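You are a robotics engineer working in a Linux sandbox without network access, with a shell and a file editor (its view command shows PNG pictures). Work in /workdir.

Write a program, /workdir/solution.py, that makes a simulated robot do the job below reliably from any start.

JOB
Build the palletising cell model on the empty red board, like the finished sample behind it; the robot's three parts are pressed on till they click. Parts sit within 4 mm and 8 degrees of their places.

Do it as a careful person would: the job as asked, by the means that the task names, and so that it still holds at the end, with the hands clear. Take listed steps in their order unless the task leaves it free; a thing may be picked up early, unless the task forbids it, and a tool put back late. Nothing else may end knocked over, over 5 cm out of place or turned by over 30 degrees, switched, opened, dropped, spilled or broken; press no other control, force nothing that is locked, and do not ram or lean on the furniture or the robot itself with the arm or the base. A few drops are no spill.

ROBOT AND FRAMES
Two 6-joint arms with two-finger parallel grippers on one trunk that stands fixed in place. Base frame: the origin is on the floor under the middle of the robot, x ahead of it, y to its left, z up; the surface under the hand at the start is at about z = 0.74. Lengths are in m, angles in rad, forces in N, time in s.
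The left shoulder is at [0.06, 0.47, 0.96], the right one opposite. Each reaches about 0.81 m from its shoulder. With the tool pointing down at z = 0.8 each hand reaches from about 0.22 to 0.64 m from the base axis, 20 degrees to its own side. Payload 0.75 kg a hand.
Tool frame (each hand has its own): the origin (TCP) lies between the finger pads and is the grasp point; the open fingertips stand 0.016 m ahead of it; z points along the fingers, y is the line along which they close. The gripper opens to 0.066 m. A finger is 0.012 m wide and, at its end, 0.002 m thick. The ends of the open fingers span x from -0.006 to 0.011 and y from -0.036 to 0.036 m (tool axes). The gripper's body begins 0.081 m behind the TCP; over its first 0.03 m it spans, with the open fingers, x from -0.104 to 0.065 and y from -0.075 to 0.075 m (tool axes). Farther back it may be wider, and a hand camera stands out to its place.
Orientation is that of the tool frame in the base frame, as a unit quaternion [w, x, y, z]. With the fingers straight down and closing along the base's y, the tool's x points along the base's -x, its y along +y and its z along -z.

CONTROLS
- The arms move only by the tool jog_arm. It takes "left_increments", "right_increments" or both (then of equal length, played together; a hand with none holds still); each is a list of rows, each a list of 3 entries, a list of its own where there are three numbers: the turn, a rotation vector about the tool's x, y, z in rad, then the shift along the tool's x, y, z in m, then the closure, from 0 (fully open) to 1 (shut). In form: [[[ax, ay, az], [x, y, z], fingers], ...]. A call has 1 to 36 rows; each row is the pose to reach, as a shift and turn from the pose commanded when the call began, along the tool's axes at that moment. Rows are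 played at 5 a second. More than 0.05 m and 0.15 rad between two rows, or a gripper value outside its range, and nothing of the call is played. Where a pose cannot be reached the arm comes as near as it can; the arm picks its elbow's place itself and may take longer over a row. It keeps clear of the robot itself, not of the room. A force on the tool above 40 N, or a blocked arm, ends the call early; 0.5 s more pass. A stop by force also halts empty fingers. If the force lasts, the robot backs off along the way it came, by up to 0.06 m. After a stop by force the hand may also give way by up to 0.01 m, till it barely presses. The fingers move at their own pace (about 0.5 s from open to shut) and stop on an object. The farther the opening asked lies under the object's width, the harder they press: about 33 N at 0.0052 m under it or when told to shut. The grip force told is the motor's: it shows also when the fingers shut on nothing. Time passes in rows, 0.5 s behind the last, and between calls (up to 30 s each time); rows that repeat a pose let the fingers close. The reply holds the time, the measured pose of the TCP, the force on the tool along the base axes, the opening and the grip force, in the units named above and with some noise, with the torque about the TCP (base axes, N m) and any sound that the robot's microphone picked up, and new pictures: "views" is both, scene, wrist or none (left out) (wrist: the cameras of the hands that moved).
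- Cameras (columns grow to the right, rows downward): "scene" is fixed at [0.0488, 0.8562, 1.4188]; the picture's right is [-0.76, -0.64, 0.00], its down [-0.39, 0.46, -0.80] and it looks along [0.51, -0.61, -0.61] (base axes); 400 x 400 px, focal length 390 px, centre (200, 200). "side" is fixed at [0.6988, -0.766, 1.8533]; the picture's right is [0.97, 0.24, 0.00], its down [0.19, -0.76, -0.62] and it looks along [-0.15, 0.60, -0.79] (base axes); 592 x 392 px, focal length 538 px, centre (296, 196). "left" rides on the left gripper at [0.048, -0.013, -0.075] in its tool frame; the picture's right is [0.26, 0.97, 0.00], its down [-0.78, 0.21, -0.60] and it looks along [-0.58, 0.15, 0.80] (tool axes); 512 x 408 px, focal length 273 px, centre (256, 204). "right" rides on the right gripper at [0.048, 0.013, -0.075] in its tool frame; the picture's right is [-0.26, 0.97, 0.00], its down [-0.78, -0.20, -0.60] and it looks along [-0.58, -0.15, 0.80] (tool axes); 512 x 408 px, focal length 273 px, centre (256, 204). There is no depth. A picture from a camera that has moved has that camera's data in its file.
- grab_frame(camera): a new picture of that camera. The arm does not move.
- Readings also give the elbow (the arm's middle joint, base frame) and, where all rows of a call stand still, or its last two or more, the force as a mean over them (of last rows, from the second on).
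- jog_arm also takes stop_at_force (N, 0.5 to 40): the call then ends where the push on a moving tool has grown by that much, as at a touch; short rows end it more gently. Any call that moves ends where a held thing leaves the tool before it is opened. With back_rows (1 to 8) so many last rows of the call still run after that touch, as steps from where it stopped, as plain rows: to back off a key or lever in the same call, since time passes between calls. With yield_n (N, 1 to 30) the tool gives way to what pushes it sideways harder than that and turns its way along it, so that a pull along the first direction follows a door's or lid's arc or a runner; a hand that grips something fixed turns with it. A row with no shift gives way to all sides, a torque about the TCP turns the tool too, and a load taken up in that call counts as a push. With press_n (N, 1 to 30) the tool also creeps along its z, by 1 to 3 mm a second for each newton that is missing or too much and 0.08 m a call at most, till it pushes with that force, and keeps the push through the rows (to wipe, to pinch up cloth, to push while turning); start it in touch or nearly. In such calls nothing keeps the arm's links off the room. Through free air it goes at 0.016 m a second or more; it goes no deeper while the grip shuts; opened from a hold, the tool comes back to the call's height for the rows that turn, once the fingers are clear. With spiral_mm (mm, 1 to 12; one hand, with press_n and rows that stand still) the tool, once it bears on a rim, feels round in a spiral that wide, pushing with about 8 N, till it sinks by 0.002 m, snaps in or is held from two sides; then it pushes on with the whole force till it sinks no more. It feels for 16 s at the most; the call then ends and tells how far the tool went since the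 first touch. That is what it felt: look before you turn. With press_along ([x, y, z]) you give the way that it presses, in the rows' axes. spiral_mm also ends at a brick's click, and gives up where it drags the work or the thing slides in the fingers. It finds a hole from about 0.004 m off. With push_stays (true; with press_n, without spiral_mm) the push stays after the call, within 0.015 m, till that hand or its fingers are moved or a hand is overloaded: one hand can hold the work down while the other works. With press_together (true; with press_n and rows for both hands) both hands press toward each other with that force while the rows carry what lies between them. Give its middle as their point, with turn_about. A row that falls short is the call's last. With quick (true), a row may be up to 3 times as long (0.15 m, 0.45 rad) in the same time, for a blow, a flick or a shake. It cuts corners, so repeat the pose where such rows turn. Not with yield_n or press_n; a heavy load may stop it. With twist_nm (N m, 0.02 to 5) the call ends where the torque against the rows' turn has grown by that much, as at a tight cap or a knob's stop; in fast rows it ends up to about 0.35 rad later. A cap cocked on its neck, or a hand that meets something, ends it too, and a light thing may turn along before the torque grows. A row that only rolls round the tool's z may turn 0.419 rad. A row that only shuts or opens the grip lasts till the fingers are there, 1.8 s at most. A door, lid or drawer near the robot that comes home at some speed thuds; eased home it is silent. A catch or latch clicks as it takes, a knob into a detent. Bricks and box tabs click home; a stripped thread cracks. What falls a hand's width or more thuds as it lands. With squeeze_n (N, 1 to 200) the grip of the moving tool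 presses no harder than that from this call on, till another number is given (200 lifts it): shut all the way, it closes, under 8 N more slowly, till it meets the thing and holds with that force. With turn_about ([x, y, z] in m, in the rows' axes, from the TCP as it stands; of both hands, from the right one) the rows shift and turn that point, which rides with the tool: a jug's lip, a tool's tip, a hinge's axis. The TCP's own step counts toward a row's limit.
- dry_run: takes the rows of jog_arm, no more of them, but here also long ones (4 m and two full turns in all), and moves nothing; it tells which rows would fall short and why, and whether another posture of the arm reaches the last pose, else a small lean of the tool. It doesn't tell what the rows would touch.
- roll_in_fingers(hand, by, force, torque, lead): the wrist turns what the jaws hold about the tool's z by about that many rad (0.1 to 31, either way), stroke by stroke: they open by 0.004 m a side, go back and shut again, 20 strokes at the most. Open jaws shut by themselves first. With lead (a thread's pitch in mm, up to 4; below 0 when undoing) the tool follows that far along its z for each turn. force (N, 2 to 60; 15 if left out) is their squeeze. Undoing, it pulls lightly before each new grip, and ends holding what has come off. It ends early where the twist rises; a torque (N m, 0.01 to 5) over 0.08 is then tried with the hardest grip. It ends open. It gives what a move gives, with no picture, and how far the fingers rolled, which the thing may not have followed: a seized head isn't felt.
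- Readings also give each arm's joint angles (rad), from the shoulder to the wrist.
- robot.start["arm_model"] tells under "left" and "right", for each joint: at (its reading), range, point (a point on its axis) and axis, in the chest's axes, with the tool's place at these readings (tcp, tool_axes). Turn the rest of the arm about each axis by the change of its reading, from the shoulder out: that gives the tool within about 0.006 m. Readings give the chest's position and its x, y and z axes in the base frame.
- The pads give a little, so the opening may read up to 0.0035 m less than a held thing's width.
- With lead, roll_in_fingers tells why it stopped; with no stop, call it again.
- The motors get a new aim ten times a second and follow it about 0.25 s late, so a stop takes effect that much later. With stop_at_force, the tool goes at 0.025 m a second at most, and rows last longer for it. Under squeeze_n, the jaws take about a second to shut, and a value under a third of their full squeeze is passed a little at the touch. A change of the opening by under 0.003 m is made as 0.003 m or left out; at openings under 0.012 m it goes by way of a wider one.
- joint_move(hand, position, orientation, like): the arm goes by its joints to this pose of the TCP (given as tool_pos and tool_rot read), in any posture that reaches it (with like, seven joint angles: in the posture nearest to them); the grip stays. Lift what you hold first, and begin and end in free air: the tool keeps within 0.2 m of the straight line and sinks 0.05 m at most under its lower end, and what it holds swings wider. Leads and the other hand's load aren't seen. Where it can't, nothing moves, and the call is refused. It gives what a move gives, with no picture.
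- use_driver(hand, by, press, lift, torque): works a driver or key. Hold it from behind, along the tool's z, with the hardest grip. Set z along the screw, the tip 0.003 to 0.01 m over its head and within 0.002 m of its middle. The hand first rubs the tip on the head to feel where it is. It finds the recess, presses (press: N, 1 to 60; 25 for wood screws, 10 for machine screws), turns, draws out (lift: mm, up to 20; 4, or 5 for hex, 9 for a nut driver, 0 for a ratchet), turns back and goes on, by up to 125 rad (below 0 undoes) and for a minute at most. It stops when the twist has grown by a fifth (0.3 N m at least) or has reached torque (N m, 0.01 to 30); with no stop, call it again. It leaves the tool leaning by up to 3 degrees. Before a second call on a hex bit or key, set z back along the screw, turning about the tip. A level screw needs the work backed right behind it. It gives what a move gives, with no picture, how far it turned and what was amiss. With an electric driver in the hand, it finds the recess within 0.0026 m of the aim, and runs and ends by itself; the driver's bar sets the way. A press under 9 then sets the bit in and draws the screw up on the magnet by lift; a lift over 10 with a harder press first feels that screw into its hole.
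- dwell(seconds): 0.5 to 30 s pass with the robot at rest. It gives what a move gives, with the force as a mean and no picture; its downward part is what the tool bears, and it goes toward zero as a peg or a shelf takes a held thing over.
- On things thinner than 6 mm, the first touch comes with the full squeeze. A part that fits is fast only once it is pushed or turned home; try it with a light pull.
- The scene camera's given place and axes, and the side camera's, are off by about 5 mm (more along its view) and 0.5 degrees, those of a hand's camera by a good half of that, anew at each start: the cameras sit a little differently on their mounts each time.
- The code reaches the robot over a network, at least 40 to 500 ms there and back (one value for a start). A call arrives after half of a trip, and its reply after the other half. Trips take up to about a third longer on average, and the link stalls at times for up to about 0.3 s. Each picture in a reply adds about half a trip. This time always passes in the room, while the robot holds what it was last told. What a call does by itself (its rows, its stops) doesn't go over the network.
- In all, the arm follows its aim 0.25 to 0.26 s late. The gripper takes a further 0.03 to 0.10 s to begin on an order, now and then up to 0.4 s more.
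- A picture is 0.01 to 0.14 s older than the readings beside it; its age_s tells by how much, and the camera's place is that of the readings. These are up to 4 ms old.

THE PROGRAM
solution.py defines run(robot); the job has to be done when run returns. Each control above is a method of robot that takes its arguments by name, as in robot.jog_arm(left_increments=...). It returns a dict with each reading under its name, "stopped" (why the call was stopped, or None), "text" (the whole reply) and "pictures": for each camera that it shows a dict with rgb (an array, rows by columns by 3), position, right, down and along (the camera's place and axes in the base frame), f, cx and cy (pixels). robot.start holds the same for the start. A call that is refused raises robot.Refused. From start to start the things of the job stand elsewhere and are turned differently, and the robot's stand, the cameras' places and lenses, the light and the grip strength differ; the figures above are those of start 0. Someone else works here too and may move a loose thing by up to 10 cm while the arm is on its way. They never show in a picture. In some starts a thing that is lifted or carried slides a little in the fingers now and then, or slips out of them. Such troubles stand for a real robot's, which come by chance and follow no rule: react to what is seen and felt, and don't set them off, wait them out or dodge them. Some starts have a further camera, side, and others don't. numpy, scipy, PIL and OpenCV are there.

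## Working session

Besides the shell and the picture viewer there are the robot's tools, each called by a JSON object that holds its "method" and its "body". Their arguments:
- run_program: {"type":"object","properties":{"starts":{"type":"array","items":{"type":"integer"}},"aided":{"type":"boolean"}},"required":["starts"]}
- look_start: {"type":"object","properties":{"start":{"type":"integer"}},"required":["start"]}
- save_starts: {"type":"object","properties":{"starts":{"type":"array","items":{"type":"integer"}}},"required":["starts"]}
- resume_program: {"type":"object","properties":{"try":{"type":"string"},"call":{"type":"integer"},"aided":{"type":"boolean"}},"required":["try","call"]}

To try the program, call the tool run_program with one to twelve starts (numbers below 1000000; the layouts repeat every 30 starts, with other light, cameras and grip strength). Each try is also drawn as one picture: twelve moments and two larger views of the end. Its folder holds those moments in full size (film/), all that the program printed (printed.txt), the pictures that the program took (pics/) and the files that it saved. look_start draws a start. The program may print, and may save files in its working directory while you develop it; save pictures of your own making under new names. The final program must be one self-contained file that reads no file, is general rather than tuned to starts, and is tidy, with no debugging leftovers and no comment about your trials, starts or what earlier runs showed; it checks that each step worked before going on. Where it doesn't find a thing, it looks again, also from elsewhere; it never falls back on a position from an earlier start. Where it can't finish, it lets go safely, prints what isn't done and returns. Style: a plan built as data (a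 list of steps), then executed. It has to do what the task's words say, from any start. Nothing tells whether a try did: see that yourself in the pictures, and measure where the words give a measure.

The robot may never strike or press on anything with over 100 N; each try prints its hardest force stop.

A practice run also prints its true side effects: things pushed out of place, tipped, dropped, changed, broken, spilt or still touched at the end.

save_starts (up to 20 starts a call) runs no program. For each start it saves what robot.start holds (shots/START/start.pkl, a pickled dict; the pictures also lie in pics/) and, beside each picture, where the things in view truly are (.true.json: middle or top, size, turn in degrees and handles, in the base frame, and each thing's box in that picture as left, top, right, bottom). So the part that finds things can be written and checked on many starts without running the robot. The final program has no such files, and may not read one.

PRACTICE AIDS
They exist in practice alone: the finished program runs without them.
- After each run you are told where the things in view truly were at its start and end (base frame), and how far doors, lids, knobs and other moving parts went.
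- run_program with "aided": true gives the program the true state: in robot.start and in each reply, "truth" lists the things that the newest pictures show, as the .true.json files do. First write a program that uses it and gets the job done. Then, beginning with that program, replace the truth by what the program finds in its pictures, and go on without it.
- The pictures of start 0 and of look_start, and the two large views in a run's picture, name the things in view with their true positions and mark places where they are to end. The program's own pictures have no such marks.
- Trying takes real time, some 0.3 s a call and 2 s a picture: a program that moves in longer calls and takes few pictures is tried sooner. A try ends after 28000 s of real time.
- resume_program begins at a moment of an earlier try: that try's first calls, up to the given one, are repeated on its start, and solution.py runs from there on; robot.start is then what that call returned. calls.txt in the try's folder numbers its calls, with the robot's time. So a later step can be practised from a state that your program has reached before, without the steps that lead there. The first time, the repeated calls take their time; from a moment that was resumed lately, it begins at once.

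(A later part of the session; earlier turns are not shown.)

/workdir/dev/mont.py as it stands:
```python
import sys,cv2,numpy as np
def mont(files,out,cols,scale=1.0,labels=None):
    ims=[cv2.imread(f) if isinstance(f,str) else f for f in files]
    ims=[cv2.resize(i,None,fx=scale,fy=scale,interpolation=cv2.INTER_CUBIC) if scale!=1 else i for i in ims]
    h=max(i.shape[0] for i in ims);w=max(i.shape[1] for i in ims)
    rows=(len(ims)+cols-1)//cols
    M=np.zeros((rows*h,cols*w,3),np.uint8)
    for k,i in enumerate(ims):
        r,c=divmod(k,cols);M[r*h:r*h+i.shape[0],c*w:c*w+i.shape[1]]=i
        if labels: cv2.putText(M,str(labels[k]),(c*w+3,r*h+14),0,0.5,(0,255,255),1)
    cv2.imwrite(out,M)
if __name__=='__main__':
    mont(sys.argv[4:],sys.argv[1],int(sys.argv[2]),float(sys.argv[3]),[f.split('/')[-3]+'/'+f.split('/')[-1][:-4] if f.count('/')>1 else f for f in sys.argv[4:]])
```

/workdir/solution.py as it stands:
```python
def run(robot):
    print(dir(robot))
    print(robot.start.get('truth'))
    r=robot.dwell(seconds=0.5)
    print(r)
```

```bash
cd /workdir; cat > dev/kin.py <<'E'
import numpy as np, pickle, math
from scipy.spatial.transform import Rotation as Rot
SIGN={'left':-1.0,'right':1.0}
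SH={'left':np.array([0.06,0.47,0.96]),'right':np.array([0.06,-0.47,0.96])}
L1,L2,L3,A1=0.3059,0.300,0.200,0.1965
LO=np.array([-3.054,-1.815,0.035,-3.054,-1.832,-3.054]);HI=np.array([3.054,1.221,3.106,3.054,2.199,3.054])
def Rz(a):c,s=math.cos(a),math.sin(a);return np.array([[c,-s,0],[s,c,0],[0,0,1.]])
def Ry(a):c,s=math.cos(a),math.sin(a);return np.array([[c,0,s],[0,1,0],[-s,0,c]])
def Rx(a):c,s=math.cos(a),math.sin(a);return np.array([[1,0,0],[0,c,-s],[0,s,c]])
def T_(R=np.eye(3),p=(0,0,0)):
    T=np.eye(4);T[:3,:3]=R;T[:3,3]=p;return T
def inv(T):return T_(T[:3,:3].T,-T[:3,:3].T@T[:3,3])
def fk(h,q):
    s=SIGN[h];W=Rz(s*q[0])
    w=SH[h]+W@(L1*Ry(q[1]+A1)[:,2]+L2*Ry(q[1]+q[2])[:,2])
    R=W@Ry(q[1]+q[2])@Rz(s*q[3])@Ry(q[4])@Rz(s*q[5])
    return T_(R,w+L3*R[:,2])
def wrap(a):return (a+np.pi)%(2*np.pi)-np.pi
def ik(h,T,m=0.03):
    s=SIGN[h];w=T[:3,3]-L3*T[:3,2]-SH[h];r=math.hypot(w[0],w[1]);d=np.linalg.norm(w)
    c=(d*d-L1*L1-L2*L2)/(2*L1*L2)
    if abs(c)>0.995:return []
    b=math.acos(c);az=math.atan2(w[1],w[0]);a1=math.atan2(r,w[2])-math.atan2(L2*math.sin(b),L1+L2*c)
    M=(Rz(az)@Ry(a1+b)).T@T[:3,:3];out=[]
    for g in(1,-1):
        q5=g*math.acos(np.clip(M[2,2],-1,1));q4=math.atan2(g*M[1,2],g*M[0,2]);q6=math.atan2(g*M[2,1],-g*M[2,0])
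        q=np.array([s*az,a1-A1,b+A1,s*q4,q5,s*q6])
        if (q>LO+m).all() and (q<HI-m).all():out.append(q)
    return out
def q6(r,h):q=r[h+'_joint angles'];return np.array(q[:2]+q[3:])
def q7(q):return [float(x) for x in (q[0],q[1],0,*q[2:])]
def tool(r,h):
    w,x,y,z=r[h+'_tool_rot'];return T_(Rot.from_quat([x,y,z,w]).as_matrix(),r[h+'_tool_pos'])
def quat(R):x,y,z,w=Rot.from_matrix(R).as_quat();return [w,x,y,z]
def campose(p):
    R=np.array([p['right'],p['down'],p['along']]).T;U,_,V=np.linalg.svd(R);return T_(U@V,p['position'])
E
python3 - <<'E'
import sys; sys.path.insert(0,'dev')
from kin import *
np.set_printoptions(precision=4,suppress=True)
for s in range(0,30,3):
    d=pickle.load(open(f'shots/{s}/start.pkl','rb'))
    for h in('left','right'):
        T=tool(d,h);F=fk(h,q6(d,h));E=inv(T)@F
        C=inv(T)@campose(d['pictures'][h])
        print(s,h,E[:3,3]*1000,np.degrees(Rot.from_matrix(E[:3,:3]).as_rotvec()),'cam',C[:3,3],np.degrees(Rot.from_matrix(C[:3,:3]).as_rotvec()), len(ik(h,T)))
print(C)
E
```

```text
0 left [-0.1502 -0.1526 -0.2881] [0.0324 0.0237 0.0575] cam [ 0.0483 -0.0128 -0.0745] [-31.2459 -23.9693  72.4319] 1
0 right [-0.3238 -0.0902  0.4045] [0.0462 0.0056 0.0001] cam [ 0.0479  0.0123 -0.0744] [-25.7469 -33.4214 100.7088] 1
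3 left [-0.2545 -0.0053  0.3955] [ 0.0253  0.0672 -0.0004] cam [ 0.048  -0.0125 -0.0741] [-31.1416 -23.9651  72.4326] 1
3 right [-0.0048  0.201   0.6028] [ 0.0637  0.1389 -0.0002] cam [ 0.0481  0.0133 -0.074 ] [-25.6246 -33.4208 100.8104] 1
6 left [ 0.4134 -0.4549  0.0333] [0.0049 0.1201 0.1153] cam [ 0.048  -0.0125 -0.0743] [-31.1137 -23.8705  72.4348] 1
6 right [-0.4578  0.0594  0.5281] [-0.1192  0.0809 -0.0353] cam [ 0.0484  0.0127 -0.0743] [-25.6846 -33.2659 100.7627] 1
9 left [-0.066   0.1659  0.63  ] [-0.0247  0.0734  0.0004] cam [ 0.0483 -0.012  -0.0742] [-31.0376 -23.892   72.4715] 1
9 right [-0.4064  0.0834  0.5147] [0.0382 0.007  0.0001] cam [ 0.0486  0.0131 -0.0742] [-25.4841 -33.4251 100.8422] 1
12 left [-0.4274  0.448   0.7937] [-0.0741  0.0934 -0.0886] cam [ 0.0482 -0.0126 -0.0746] [-31.0833 -23.9323  72.4344] 1
12 right [-0.0665  0.0766  0.2862] [ 0.0974  0.1135 -0.0203] cam [ 0.0486  0.0129 -0.0746] [-25.5306 -33.3605 100.8752] 1
15 left [-0.29   -0.2708 -0.4195] [ 0.0248 -0.0229  0.0451] cam [ 0.0483 -0.0132 -0.0747] [-31.1457 -23.8385  72.3487] 1
15 right [0.1322 0.392  0.3237] [-0.0455  0.0542 -0.0576] cam [ 0.0482  0.0126 -0.0746] [-25.5801 -33.2722 100.694 ] 1
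18 left [-0.135  -0.5599  0.1506] [0.0716 0.1099 0.0007] cam [ 0.0478 -0.0132 -0.0745] [-31.0838 -24.0075  72.5044] 1
18 right [-0.0315  0.455   0.21  ] [-0.0664  0.0691 -0.1151] cam [ 0.0475  0.0128 -0.0745] [-25.6323 -33.4215 100.8433] 1
21 left [ 0.1736 -0.2465 -0.017 ] [-0.0396  0.0052  0.0572] cam [ 0.0487 -0.0133 -0.0741] [-31.2696 -23.8659  72.4483] 1
21 right [-0.0339  0.2458  0.0989] [-0.0933  0.0325 -0.0057] cam [ 0.048   0.0124 -0.0744] [-25.7043 -33.2409 100.7979] 1
24 left [-0.3095 -0.4583  0.56  ] [-0.0271  0.0719  0.0798] cam [ 0.0479 -0.0131 -0.0743] [-31.2313 -23.9901  72.5464] 1
24 right [ 0.1968 -0.2609  0.4505] [0.1781 0.1169 0.002 ] cam [ 0.0479  0.0131 -0.0745] [-25.6701 -33.4556 100.8284] 1
27 left [ 0.4564 -0.5346  0.084 ] [-0.0187  0.0686  0.1148] cam [ 0.0484 -0.0133 -0.0745] [-31.1812 -23.9084  72.3519] 1
27 right [0.3072 0.3233 0.4193] [ 0.0553  0.0079 -0.122 ] cam [ 0.0482  0.0124 -0.0745] [-25.6752 -33.3359 100.7162] 1
[[-0.2546 -0.7762 -0.5768  0.0482]
 [ 0.967  -0.2042 -0.1521  0.0124]
 [ 0.0003 -0.5965  0.8026 -0.0745]
 [ 0.      0.      0.      1.    ]]
```

```bash
cd /workdir; cat > dev/explib.py <<'E'
def cam_in_tool(h):
    s=SIGN[h];a=np.radians(14.75);b=np.radians(36.62)
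    right=np.array([-s*math.sin(a),math.cos(a),0]);along=np.array([-math.sin(b)*math.cos(a),-s*math.sin(b)*math.sin(a),math.cos(b)])
    return T_(np.array([right,np.cross(along,right),along]).T,[0.0482,s*0.0128,-0.0744])
def view_pose(h,target,az,el,dist,qnow,zmin,aim=0.25):
    """camera at azimuth/elevation from target; picks a roll that is reachable and keeps the hand high"""
    d=np.array([math.cos(el)*math.cos(az),math.cos(el)*math.sin(az),math.sin(el)]);best=None
    for roll in np.radians(np.arange(0,360,15)):
        z=-d;x=np.cross(z,[0.01,0.02,1]);x/=np.linalg.norm(x)
        R=np.array([x,np.cross(z,x),z]).T@Rz(roll)@Rx(-aim)
        T=T_(R,np.array(target)+d*dist)@inv(cam_in_tool(h))
        pts=np.array([[0,.036,.016,1],[0,-.036,.016,1],[-.104,.05,-.081,1],[-.104,-.05,-.081,1],[.065,.075,-.081,1],[.065,-.075,-.081,1],[0,0,-.2,1]])@T.T
        if pts[:,2].min()<zmin:continue
        for q in ik(h,T,0.1):
            c=T[2,2]*2+0.15*np.abs(q-qnow).sum()
            if best is None or c<best[0]:best=(c,T,q)
    return best
class X:
    def __init__(s,robot):s.robot=robot;s.r=robot.start;s.log=[];s.n=0
    def call(s,name,**k):
        r=getattr(s.robot,name)(**k);s.r={**s.r,**r};s.last=r
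        s.log.append((name,k,{a:b for a,b in r.items()}));return r
    def go(s,h,T,q):
        try:s.call('joint_move',hand=h,position=[float(x) for x in T[:3,3]],orientation=quat(T[:3,:3]),like=q7(q))
        except s.robot.Refused as e:print('refused',e);return False
        if s.r['stopped']:print('stopped',s.r['stopped'])
        return True
    def view(s,h,target,az,el,dist,zmin,tag,aim=0.25):
        b=view_pose(h,target,np.radians(az),np.radians(el),dist,q6(s.r,h),zmin,aim)
        if b is None:print('no view',tag,az,el,dist);return
        if s.go(h,b[1],b[2]):
            s.call('dwell',seconds=0.5)
            s.call('grab_frame',camera=h);s.log[-1][2]['tag']=tag;s.log[-1][2]['cmd']=b[1];s.log[-1][2]['state']={k:v for k,v in s.r.items() if k not in('pictures','text','truth')}
            s.n+=1;print(s.n,tag,az,el,dist)
    def goq(s,h,q):s.go(h,fk(h,q),np.array(q))
    def save(s):pickle.dump(s.log,open('log.pkl','wb'))
E
cat > dev/exp1.py <<'E'
def run(robot):
    x=X(robot)
    B=np.array([0.518,0.193,0.75])
    x.goq('right',[0,-0.3,1.6,0,1.6,0])
    for az,el,d in[(180,89,.3),(180,60,.3),(90,60,.3),(135,45,.3),(45,60,.3),(180,89,.22)]:
        x.view('left',B,az,el,d,0.86,'board')
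    print(x.last['text'])
    for dx,dy in[(-.03,.11),(.07,.13),(-.01,0),(.085,.04),(.085,-.05),(-.01,-.1),(.07,-.14)]:
        for az,el in[(180,89),(150,50),(90,50)]:
            x.view('left',B+[dx,dy,0],az,el,.15,0.785,'seat')
    x.goq('left',[0.3,-0.1,1.2,0,1.6,0])
    S=np.array([0.81,0.17,0.86])
    for az,el,d in[(180,45,.3),(150,45,.3),(180,70,.32),(110,50,.33),(180,20,.3),(135,20,.3)]:
        x.view('left',S,az,el,d,0.87,'sample')
    x.goq('left',[0,-0.3,1.6,0,1.6,0])
    for az,el,d in[(210,45,.3),(225,25,.3),(250,45,.3)]:
        x.view('right',S,az,el,d,0.88,'sample')
    x.save()
E
cat dev/kin.py dev/explib.py dev/exp1.py > solution.py
```

```text
(no output)
```

{"method": "run_program", "body": {"starts": [0], "aided": true}}

```text
start 0: the program ran to its end; ended at 101 s after 96 calls; force stops 0; side effects: none; picture: runs/005_start0/film.png
truly, at the start (base frame, m): model board middle [0.518, 0.193, 0.755], turned -92.0 degrees; magazine post middle [0.621, 0.57, 0.798], turned -90.0 degrees; model fence middle [0.653, -0.038, 0.789], turned -18.0 degrees; magazine post middle [0.62, 0.522, 0.798], turned -90.0 degrees; model fence middle [0.638, -0.086, 0.789], turned -18.0 degrees; magazine post middle [0.62, 0.474, 0.798], turned -90.0 degrees; model fence middle [0.622, -0.133, 0.789], turned -18.0 degrees; model beacon middle [0.62, 0.426, 0.798], turned -90.0 degrees; model pallet middle [0.465, -0.065, 0.748], turned -111.0 degrees; model cabinet middle [0.35, 0.21, 0.783], turned 55.0 degrees; model wheel middle [0.463, 0.459, 0.752], turned 120.0 degrees; model wheel middle [0.786, 0.57, 0.752], turned -126.0 degrees; model wheel middle [0.679, 0.278, 0.752], turned 33.0 degrees; model wheel middle [0.508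, 0.621, 0.752], turned -104.0 degrees; model wheel middle [0.378, 0.523, 0.752], turned 44.0 degrees; robot base middle [0.36, -0.242, 0.763], turned 24.0 degrees
truly, at the end (base frame, m): model board middle [0.518, 0.193, 0.755], turned -92.0 degrees; magazine post middle [0.621, 0.57, 0.798], turned -90.0 degrees; model fence middle [0.653, -0.038, 0.789], turned -18.0 degrees; magazine post middle [0.62, 0.522, 0.798], turned -90.0 degrees; model fence middle [0.638, -0.086, 0.789], turned -18.0 degrees; magazine post middle [0.62, 0.474, 0.798], turned -90.0 degrees; model fence middle [0.622, -0.133, 0.789], turned -18.0 degrees; model beacon middle [0.62, 0.426, 0.798], turned -90.0 degrees; model pallet middle [0.465, -0.065, 0.748], turned -111.0 degrees; model cabinet middle [0.35, 0.21, 0.783], turned 55.0 degrees; model wheel middle [0.463, 0.459, 0.752], turned 120.0 degrees; model wheel middle [0.786, 0.57, 0.752], turned -126.0 degrees; model wheel middle [0.679, 0.278, 0.752], turned 33.0 degrees; model wheel middle [0.508, 0.621, 0.752], turned -104.0 degrees; model wheel middle [0.378, 0.523, 0.752], turned 44.0 degrees; robot base middle [0.36, -0.242, 0.763], turned 24.0 degrees
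1 board 180 89 0.3
2 board 180 60 0.3
3 board 90 60 0.3
4 board 135 45 0.3
5 board 45 60 0.3
6 board 180 89 0.22
taken
7 seat 180 89 0.15
8 seat 150 50 0.15
9 seat 90 50 0.15
10 seat 180 89 0.15
11 seat 150 50 0.15
12 seat 90 50 0.15
13 seat 180 89 0.15
14 seat 150 50 0.15
15 seat 90 50 0.15
16 seat 180 89 0.15
17 seat 150 50 0.15
18 seat 90 50 0.15
19 seat 180 89 0.15
20 seat 150 50 0.15
21 seat 90 50 0.15
22 seat 180 89 0.15
23 seat 150 50 0.15
24 seat 90 50 0.15
25 seat 180 89 0.15
26 seat 150 50 0.15
no view seat 90 50 0.15
27 sample 180 45 0.3
28 sample 150 45 0.3
no view sample 180 70 0.32
29 sample 110 50 0.33
30 sample 180 20 0.3
31 sample 135 20 0.3
no view sample 210 45 0.3
no view sample 225 25 0.3
no view sample 250 45 0.3
```

```bash
cd /workdir; d=$(ls -d runs/* | tail -1); ls $d $d/pics | head -30; cat $d/printed.txt | cut -c1-300
```

```text
runs/005_start0:
calls.txt
film
film.png
log.pkl
pics
printed.txt
solution.py

runs/005_start0/pics:
000_left.json
000_left.png
000_right.json
000_right.png
000_scene.json
000_scene.png
000_side.json
000_side.png
004_left.json
004_left.png
008_left.json
008_left.png
011_left.json
011_left.png
015_left.json
015_left.png
018_left.json
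018_left.png
022_left.json
022_left.png
1 board 180 89 0.3
2 board 180 60 0.3
3 board 90 60 0.3
4 board 135 45 0.3
5 board 45 60 0.3
6 board 180 89 0.22
taken
7 seat 180 89 0.15
8 seat 150 50 0.15
9 seat 90 50 0.15
10 seat 180 89 0.15
11 seat 150 50 0.15
12 seat 90 50 0.15
13 seat 180 89 0.15
14 seat 150 50 0.15
15 seat 90 50 0.15
16 seat 180 89 0.15
17 seat 150 50 0.15
18 seat 90 50 0.15
19 seat 180 89 0.15
20 seat 150 50 0.15
21 seat 90 50 0.15
22 seat 180 89 0.15
23 seat 150 50 0.15
24 seat 90 50 0.15
25 seat 180 89 0.15
26 seat 150 50 0.15
no view seat 90 50 0.15
27 sample 180 45 0.3
28 sample 150 45 0.3
no view sample 180 70 0.32
29 sample 110 50 0.33
30 sample 180 20 0.3
31 sample 135 20 0.3
no view sample 210 45 0.3
no view sample 225 25 0.3
no view sample 250 45 0.3
```

```bash
cd /workdir; cat > dev/logs.py <<'E'
import pickle,numpy as np,cv2,sys
sys.path.insert(0,'/workdir/dev')
from kin import *
def shots(run):
    L=pickle.load(open(f'/workdir/runs/{run}/log.pkl','rb'));out=[]
    for n,k,r in L:
        if n=='grab_frame':
            h=k['camera'];p=r['pictures'][h]
            out.append(dict(h=h,rgb=p['rgb'],C=campose(p),f=p['f'],tag=r.get('tag'),state=r.get('state'),cmd=r.get('cmd'),truth=r.get('truth'),keys=list(r)))
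    return out
E
python3 - <<'E'
import sys; sys.path.insert(0,'dev')
from logs import *
from mont import mont
S=shots('005_start0');print(S[0]['keys'])
np.set_printoptions(precision=1,suppress=True)
for i,s in enumerate(S):
    E=tool(s['state'],s['h'])@inv(s['cmd'])
    print(i,s['tag'],(tool(s['state'],s['h'])[:3,3]-s['cmd'][:3,3])*1000,np.degrees(Rot.from_matrix(E[:3,:3]).as_rotvec()),s['state']['left_contact_force'],[t['name'] for t in s['truth'] or []][-2:])
im=[s['rgb'][...,::-1].copy() for s in S]
mont(im[:6],'view/a.png',3,1.5,list(range(6)))
mont(im[26:],'view/b.png',3,1.5,list(range(26,31)))
mont(im[6:26],'view/c.png',5,0.9,list(range(6,26)))
E
```

```text
['stopped', 'text', 'taken', 'truth', 'pictures', 'tag', 'cmd', 'state']
0 board [-4.2  0.9 -6.3] [ 0.5  1.  -0.6] [-12.2, 4.5, -1.5] ['model wheel', 'robot base']
1 board [ -0.5   1.8 -19.6] [1.7 2.1 0.8] [11.7, -7.7, -0.7] ['model wheel', 'robot base']
2 board [-2.9 -0.  -5.8] [0.4 0.6 0.3] [-12.7, 4.0, -2.1] ['model wheel', 'robot base']
3 board [ -2.1   2.3 -14.2] [ 1.2  2.2 -0.3] [10.0, -2.8, -1.4] ['model wheel', 'robot base']
4 board [-2.3 -1.3 -6.9] [0.2 0.8 0.1] [-19.4, 4.5, -3.5] ['model wheel', 'robot base']
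5 board [-0.3  0.8 -3.5] [ 0.3  0.4 -0. ] [1.1, -1.7, 3.3] ['model wheel', 'robot base']
6 seat [-3.4  0.5 -9.4] [ 0.4  1.2 -0.3] [-0.2, -0.2, 0.4] ['model wheel', 'robot base']
7 seat [ -6.6   1.2 -17. ] [ 1.1  2.2 -0.3] [9.7, -4.6, -6.0] ['model wheel', 'robot base']
8 seat [-4.3  0.4 -4.3] [ 0.5  0.7 -0.1] [-10.1, 1.9, 2.7] ['model wheel', 'robot base']
9 seat [-4.8  3.3 -6.5] [-0.   1.   0.7] [-9.5, 4.3, 2.8] ['model wheel', 'robot base']
10 seat [ -8.4   1.1 -24. ] [ 0.8  2.9 -0.3] [12.6, -4.4, -4.9] ['model wheel', 'robot base']
11 seat [-3.7 -0.1 -6.5] [ 0.5  0.7 -0.1] [-12.4, 0.9, 1.9] ['model wheel', 'robot base']
12 seat [ -4.    4.6 -19.4] [1.2 1.5 0.1] [5.8, -4.2, -4.0] ['model wheel', 'robot base']
13 seat [ -7.4   3.1 -22. ] [ 1.6  2.4 -0.5] [9.0, -7.0, -5.4] ['model wheel', 'robot base']
14 seat [-4.4  1.  -5.8] [ 0.6  0.8 -0.1] [-10.5, 3.8, 1.7] ['model wheel', 'robot base']
15 seat [-4.4  3.7 -7.3] [0.3 1.1 0.4] [-9.2, 5.4, 2.5] ['model wheel', 'robot base']
16 seat [ -6.1   0.7 -18.4] [ 1.1  1.8 -0.5] [10.0, -4.8, -1.3] ['model wheel', 'robot base']
17 seat [-4.1 -0.1 -7.4] [ 0.6  0.7 -0.1] [-15.1, 1.9, 2.3] ['model wheel', 'robot base']
18 seat [-2.5  3.8 -7.6] [0.5 1.  0.2] [-5.8, 4.8, 2.4] ['model wheel', 'robot base']
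19 seat [ -8.8   4.4 -30.5] [ 1.7  2.6 -0.4] [11.2, -7.6, -4.8] ['model wheel', 'robot base']
20 seat [-3.6  0.6 -7.9] [ 0.4  0.8 -0.2] [-17.7, 6.8, 2.0] ['model wheel', 'robot base']
21 seat [ -1.3   2.  -10.5] [0.3 0.9 0.3] [3.5, -3.4, 1.2] ['model wheel', 'robot base']
22 seat [ -7.9   5.  -27.9] [ 2.4  2.1 -0.4] [8.8, -10.3, -5.2] ['model wheel', 'robot base']
23 seat [ -6.3   2.3 -14. ] [1.  1.4 0.1] [-4.9, 2.6, 0.0] ['model wheel', 'robot base']
24 seat [ -1.7   3.  -10.2] [0.6 0.9 0.4] [-9.4, 9.3, 2.1] ['model wheel', 'robot base']
25 seat [ -5.1   2.4 -16.6] [ 1.4  1.3 -0.6] [-12.6, 9.7, -0.1] ['model wheel', 'robot base']
26 sample [-0.6  1.9 -9.6] [0.5 1.1 0.1] [-0.7, 1.0, 2.3] ['model wheel', 'robot base']
27 sample [ 0.   2.  -8.9] [0.1 1.1 0.3] [-15.0, 8.1, -4.1] ['model wheel', 'robot base']
28 sample [ -0.8  -1.4 -11.8] [ 0.5  1.1 -0.5] [-11.2, 0.1, -1.5] ['model wheel', 'robot base']
29 sample [ -1.    3.3 -32.8] [1.3 2.6 0.7] [12.5, -10.0, -3.1] ['model wheel', 'robot base']
30 sample [ -3.3  -1.3 -20.9] [0.3 2.  0.1] [-1.8, -0.2, -1.7] ['model wheel', 'robot base']
```

View /workdir/view/a.png

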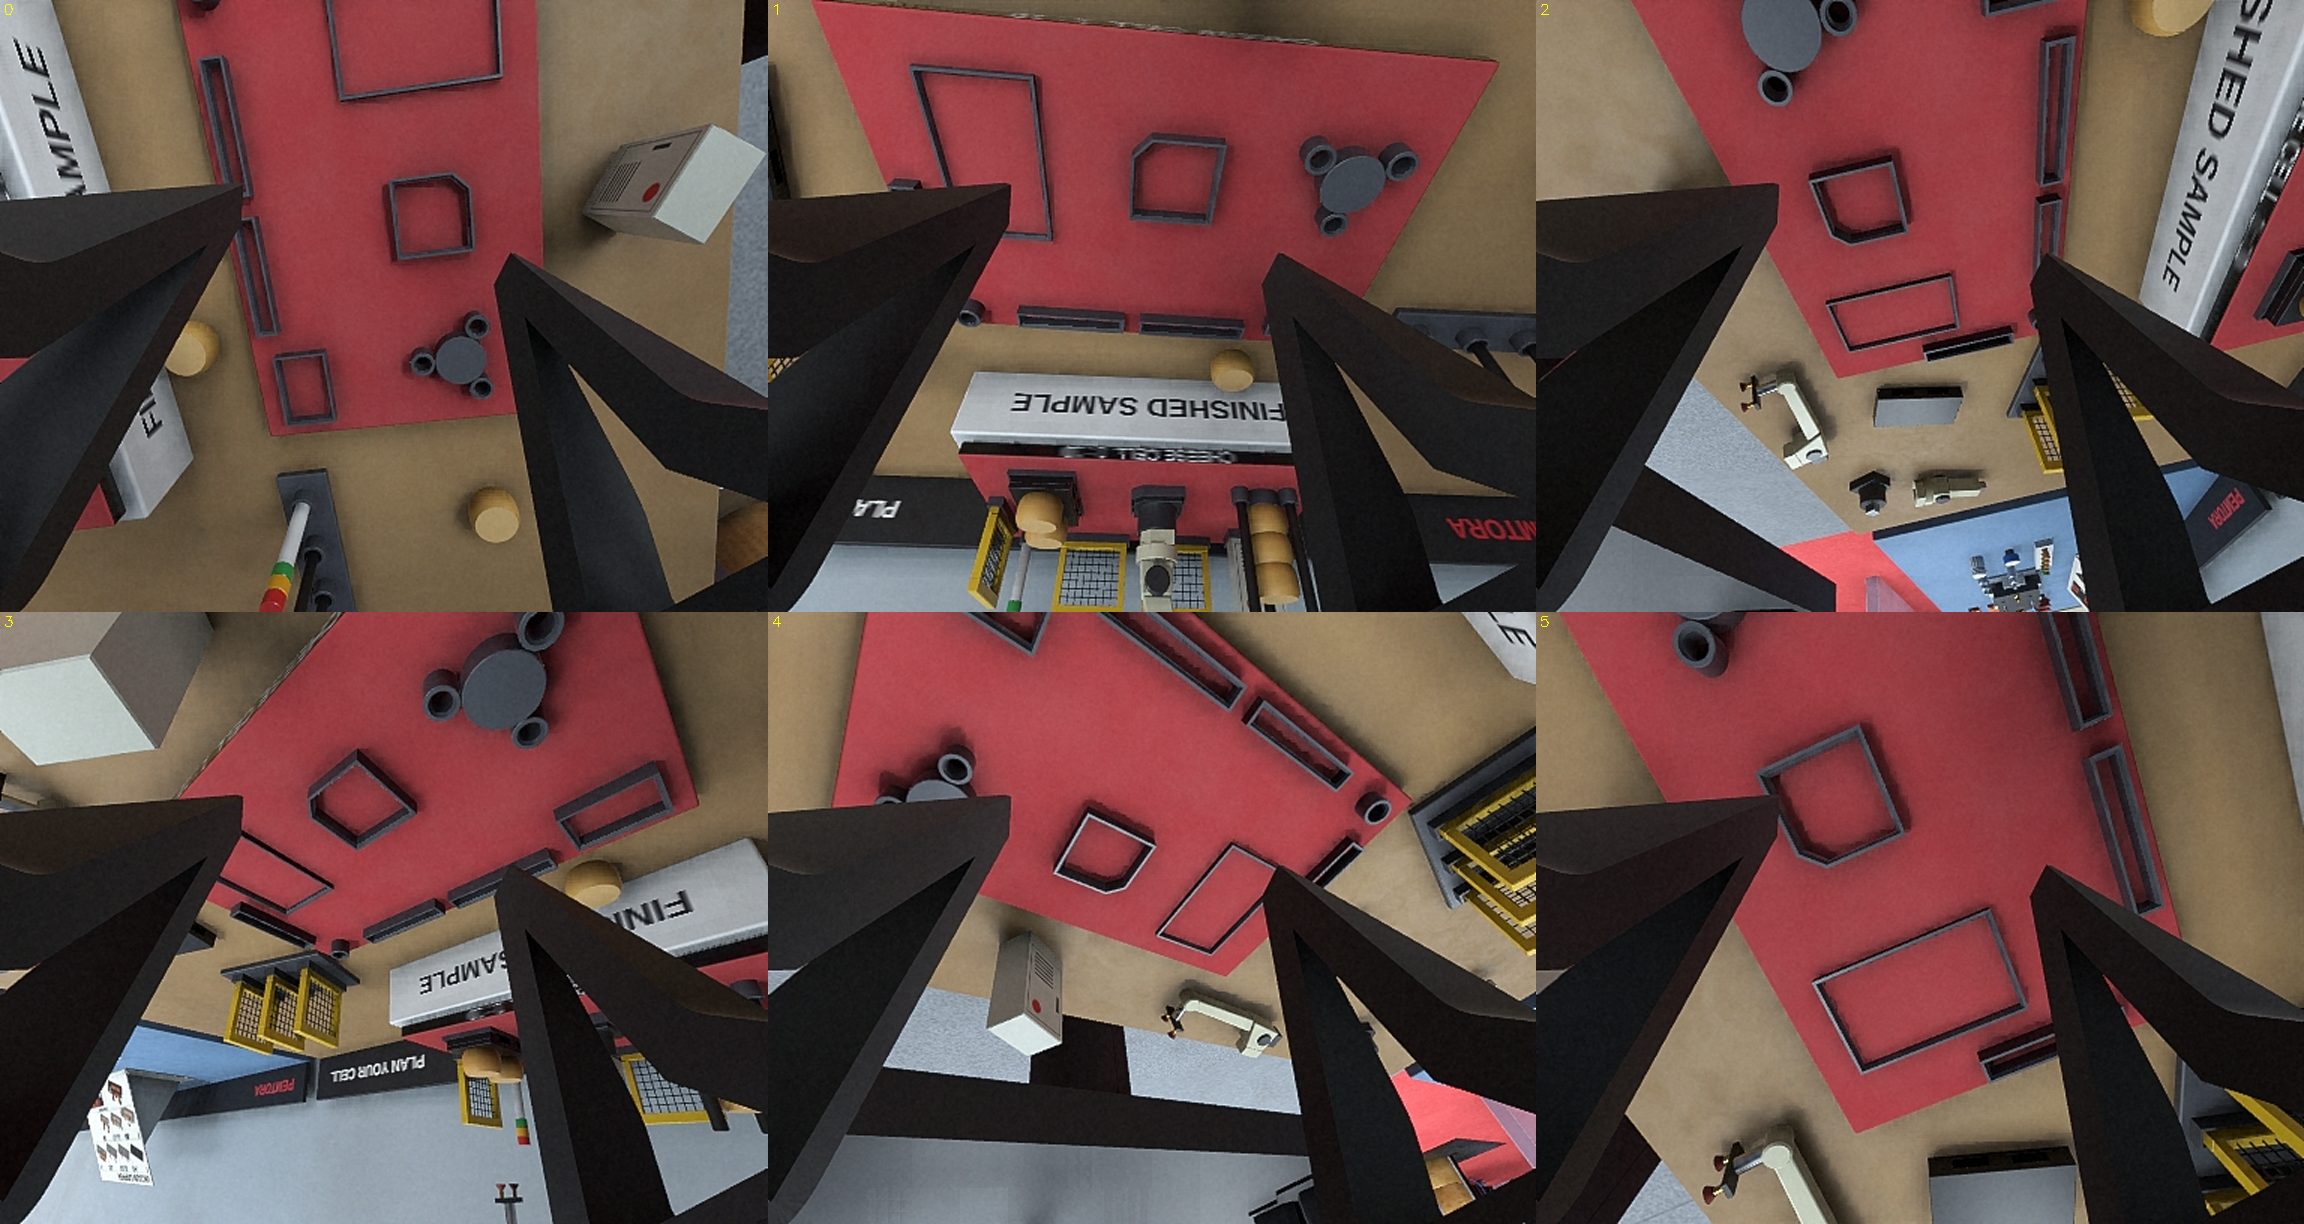

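View /workdir/view/b.png

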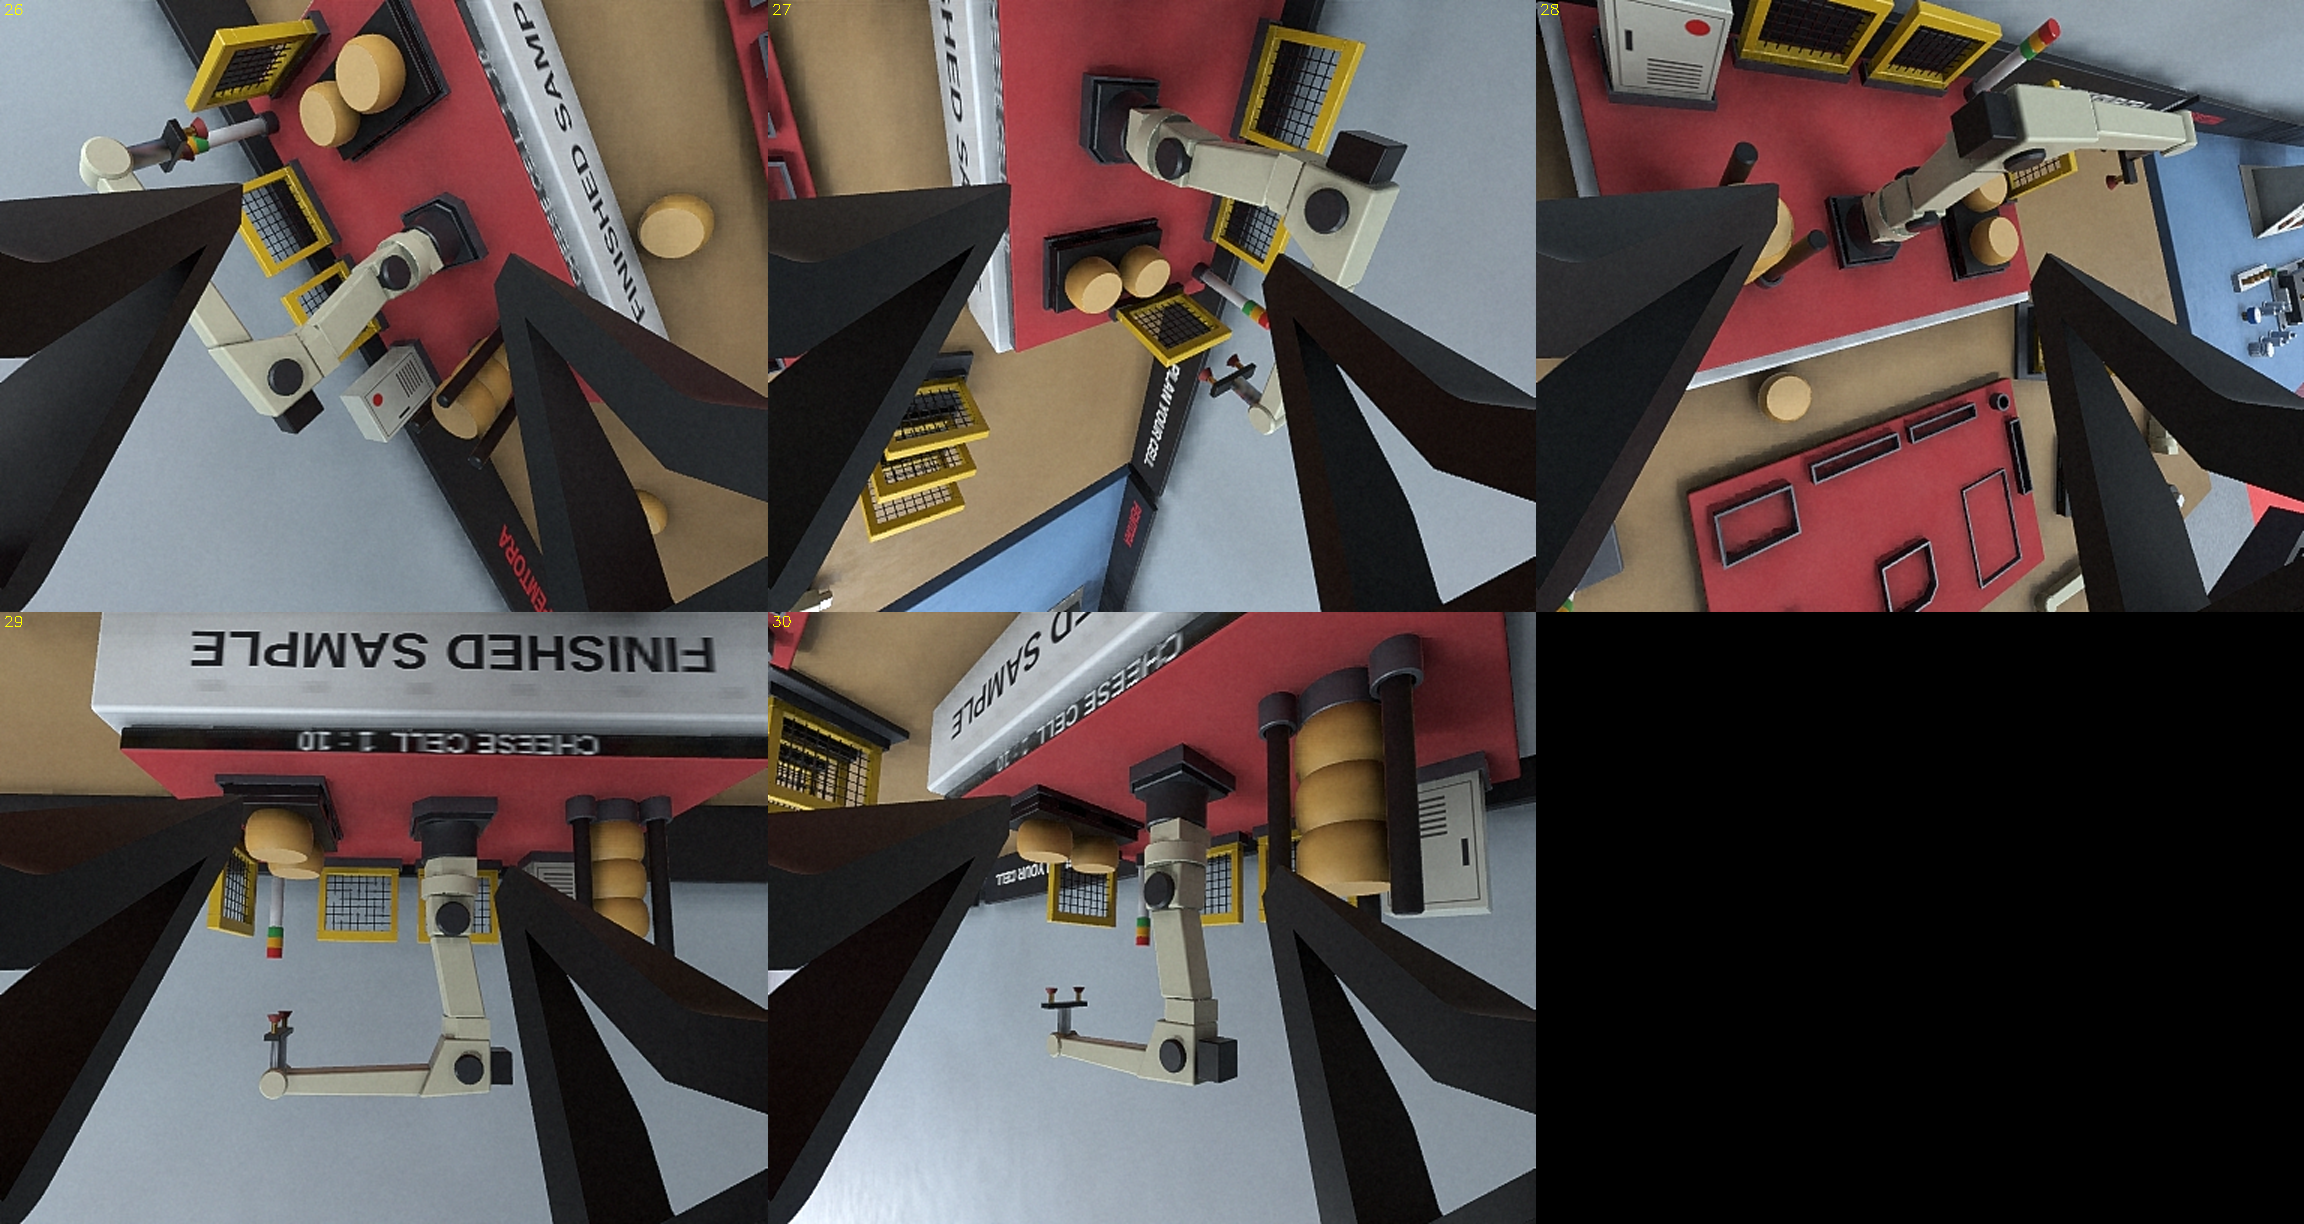

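View /workdir/view/c.png

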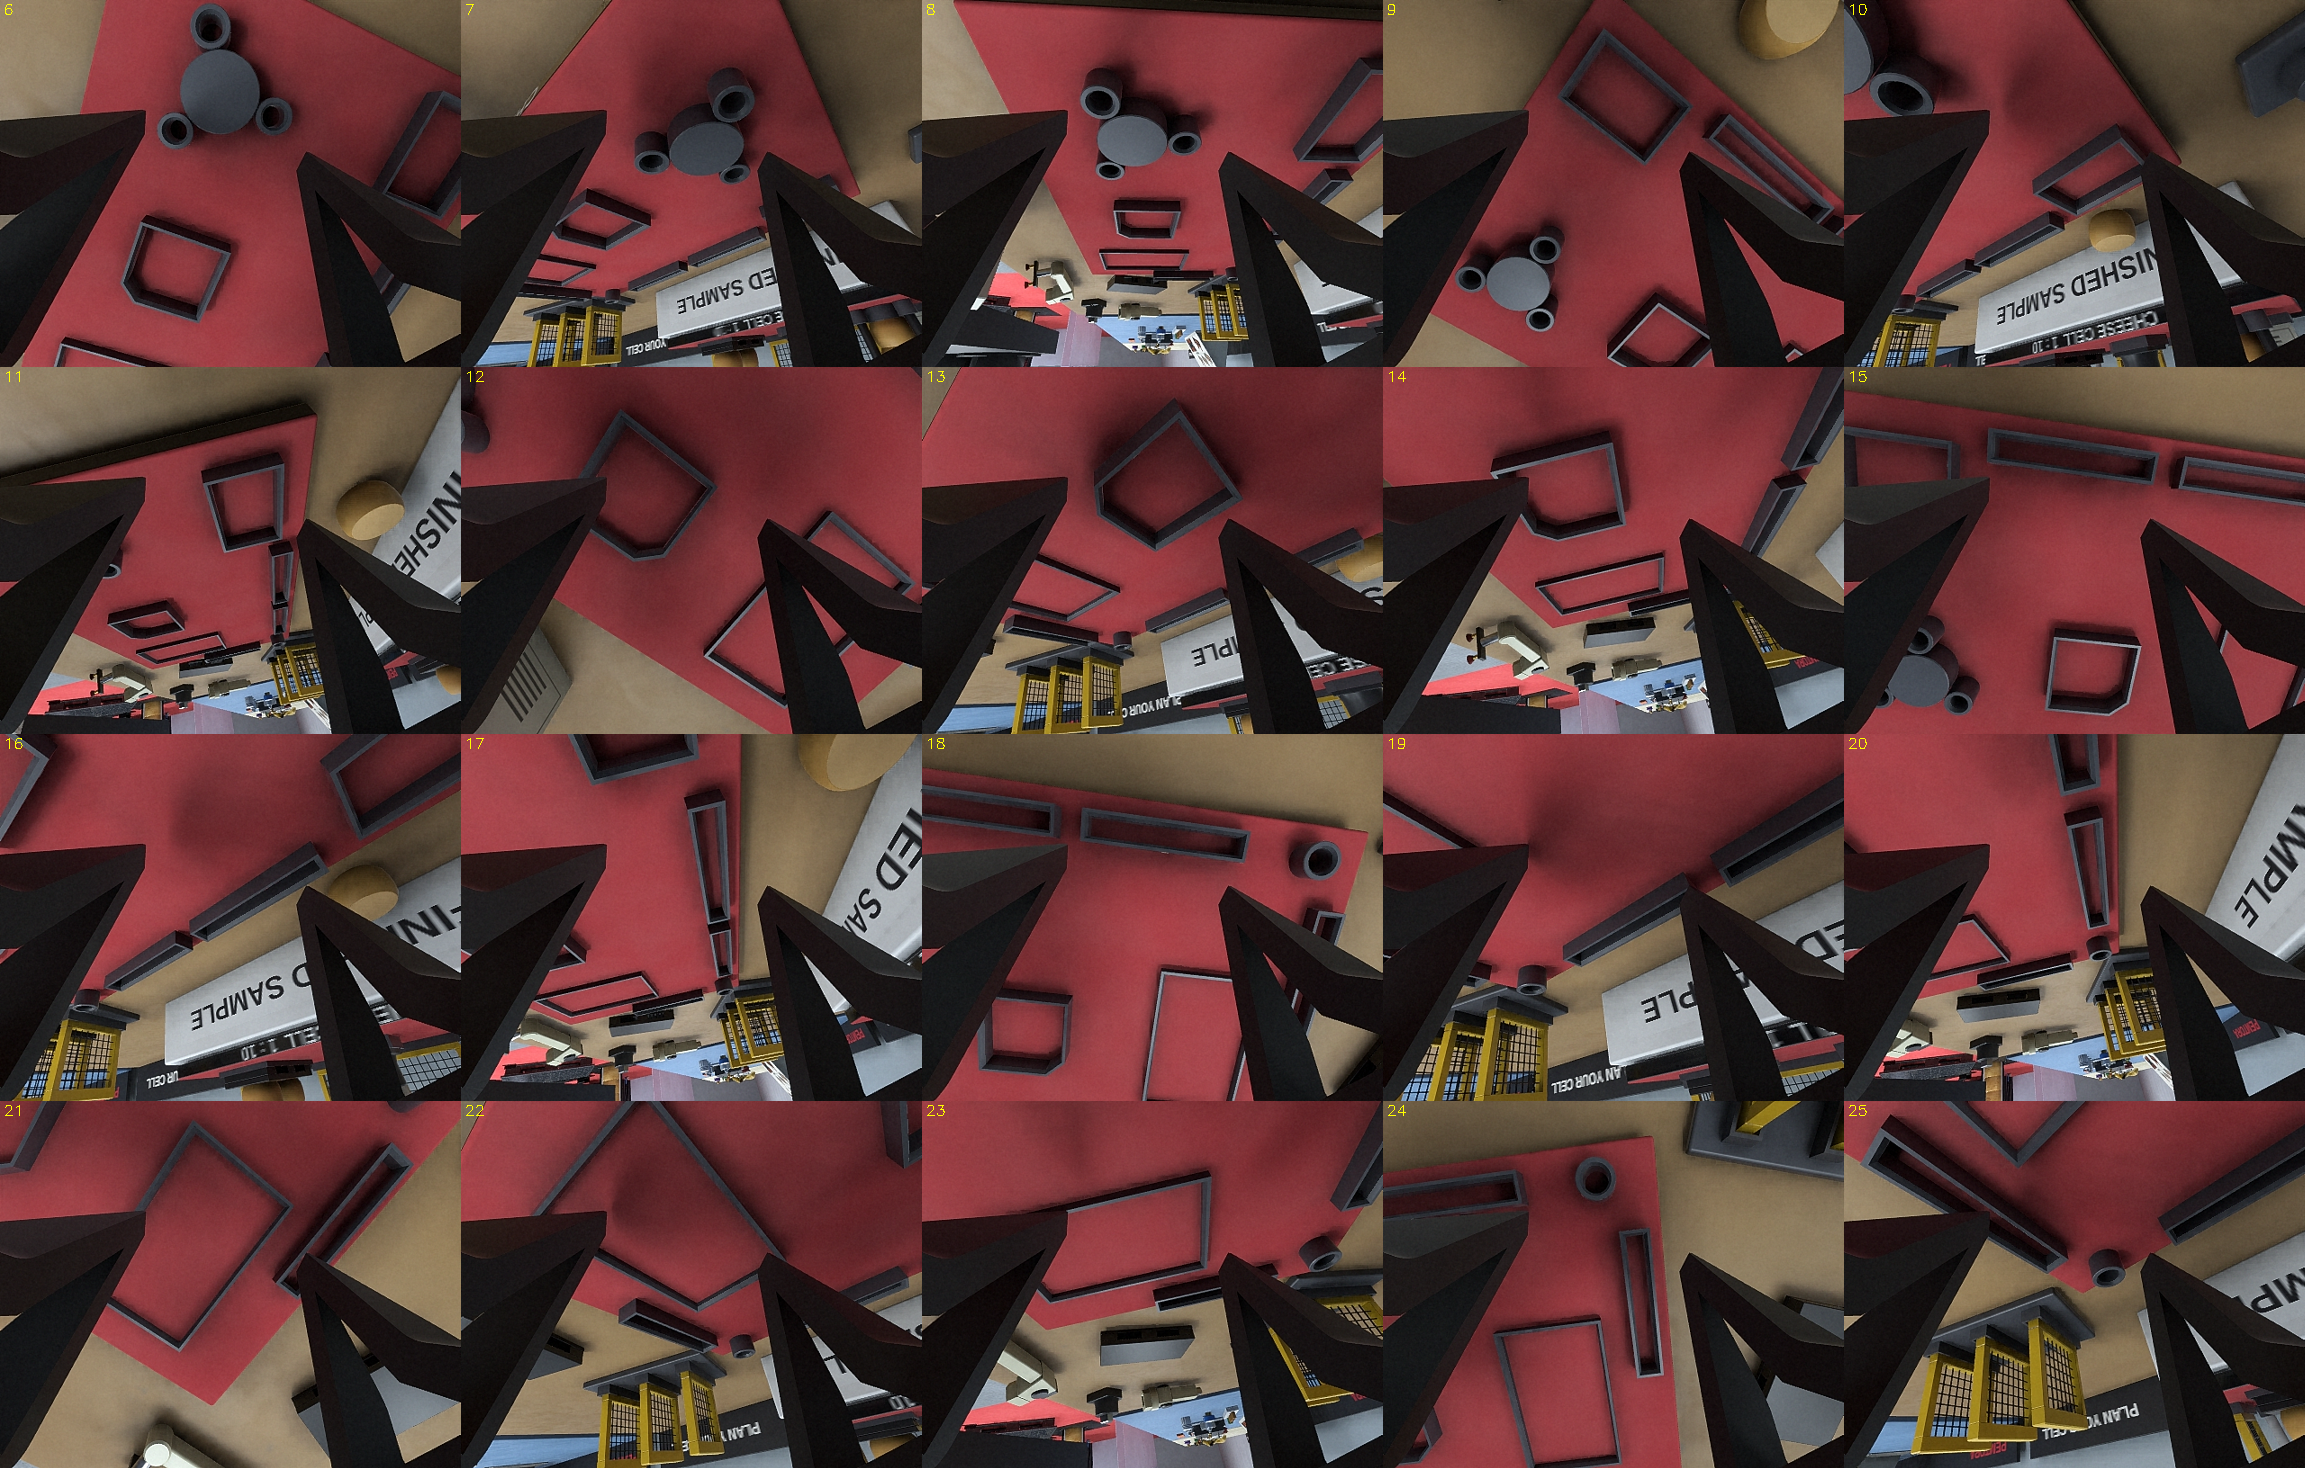

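```bash
cd /workdir; cat > dev/exp2.py <<'E'
def run(robot):
    x=X(robot)
    x.goq('left',[0,-0.3,1.6,0,1.6,0])
    V=[(180,89),(180,50),(270,50),(0,50),(90,50),(225,30),(315,30),(135,30)]
    for tag,c,d,zm in[('base',[0.36,-0.242,.765],.14,.80),('upper',[0.455,-0.295,.76],.15,.795),('fore',[0.35,-0.0,.76],.17,.795)]:
        for az,el in V:x.view('right',c,az,el,d,zm,tag)
    x.goq('right',[0.6,0.0,1.4,0,1.6,0])
    for az,el in V[:4]:x.view('right',[0.465,-0.065,.75],az,el,.16,.80,'pallet')
    x.goq('right',[0.6,0.0,1.4,0,1.6,0])
    for az,el in [(250,30),(220,50),(200,70),(170,30),(280,40)]:x.view('right',[0.63,-0.11,.79],az,el,.19,.86,'fence')
    x.goq('right',[0.6,0.0,1.4,0,1.6,0])
    x.goq('right',[0,-0.3,1.6,0,1.6,0])
    for az,el in [(180,30),(140,40),(200,70),(100,50)]:x.view('left',[0.62,0.47,.80],az,el,.19,.875,'rack')
    x.goq('left',[0,-0.1,1.4,0,1.6,0])
    for az,el in [(180,89),(180,30),(90,40)]:x.view('left',[0.378,0.523,.752],az,el,.14,.79,'wheel')
    x.goq('left',[0.5,-0.1,1.4,0,1.6,0])
    for az,el in [(180,89),(325,45),(145,45),(55,45)]:x.view('left',[0.35,0.21,.79],az,el,.17,.85,'cab')
    x.save()
E
cat dev/kin.py dev/explib.py dev/exp2.py > solution.py
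```

```text
(no output)
```

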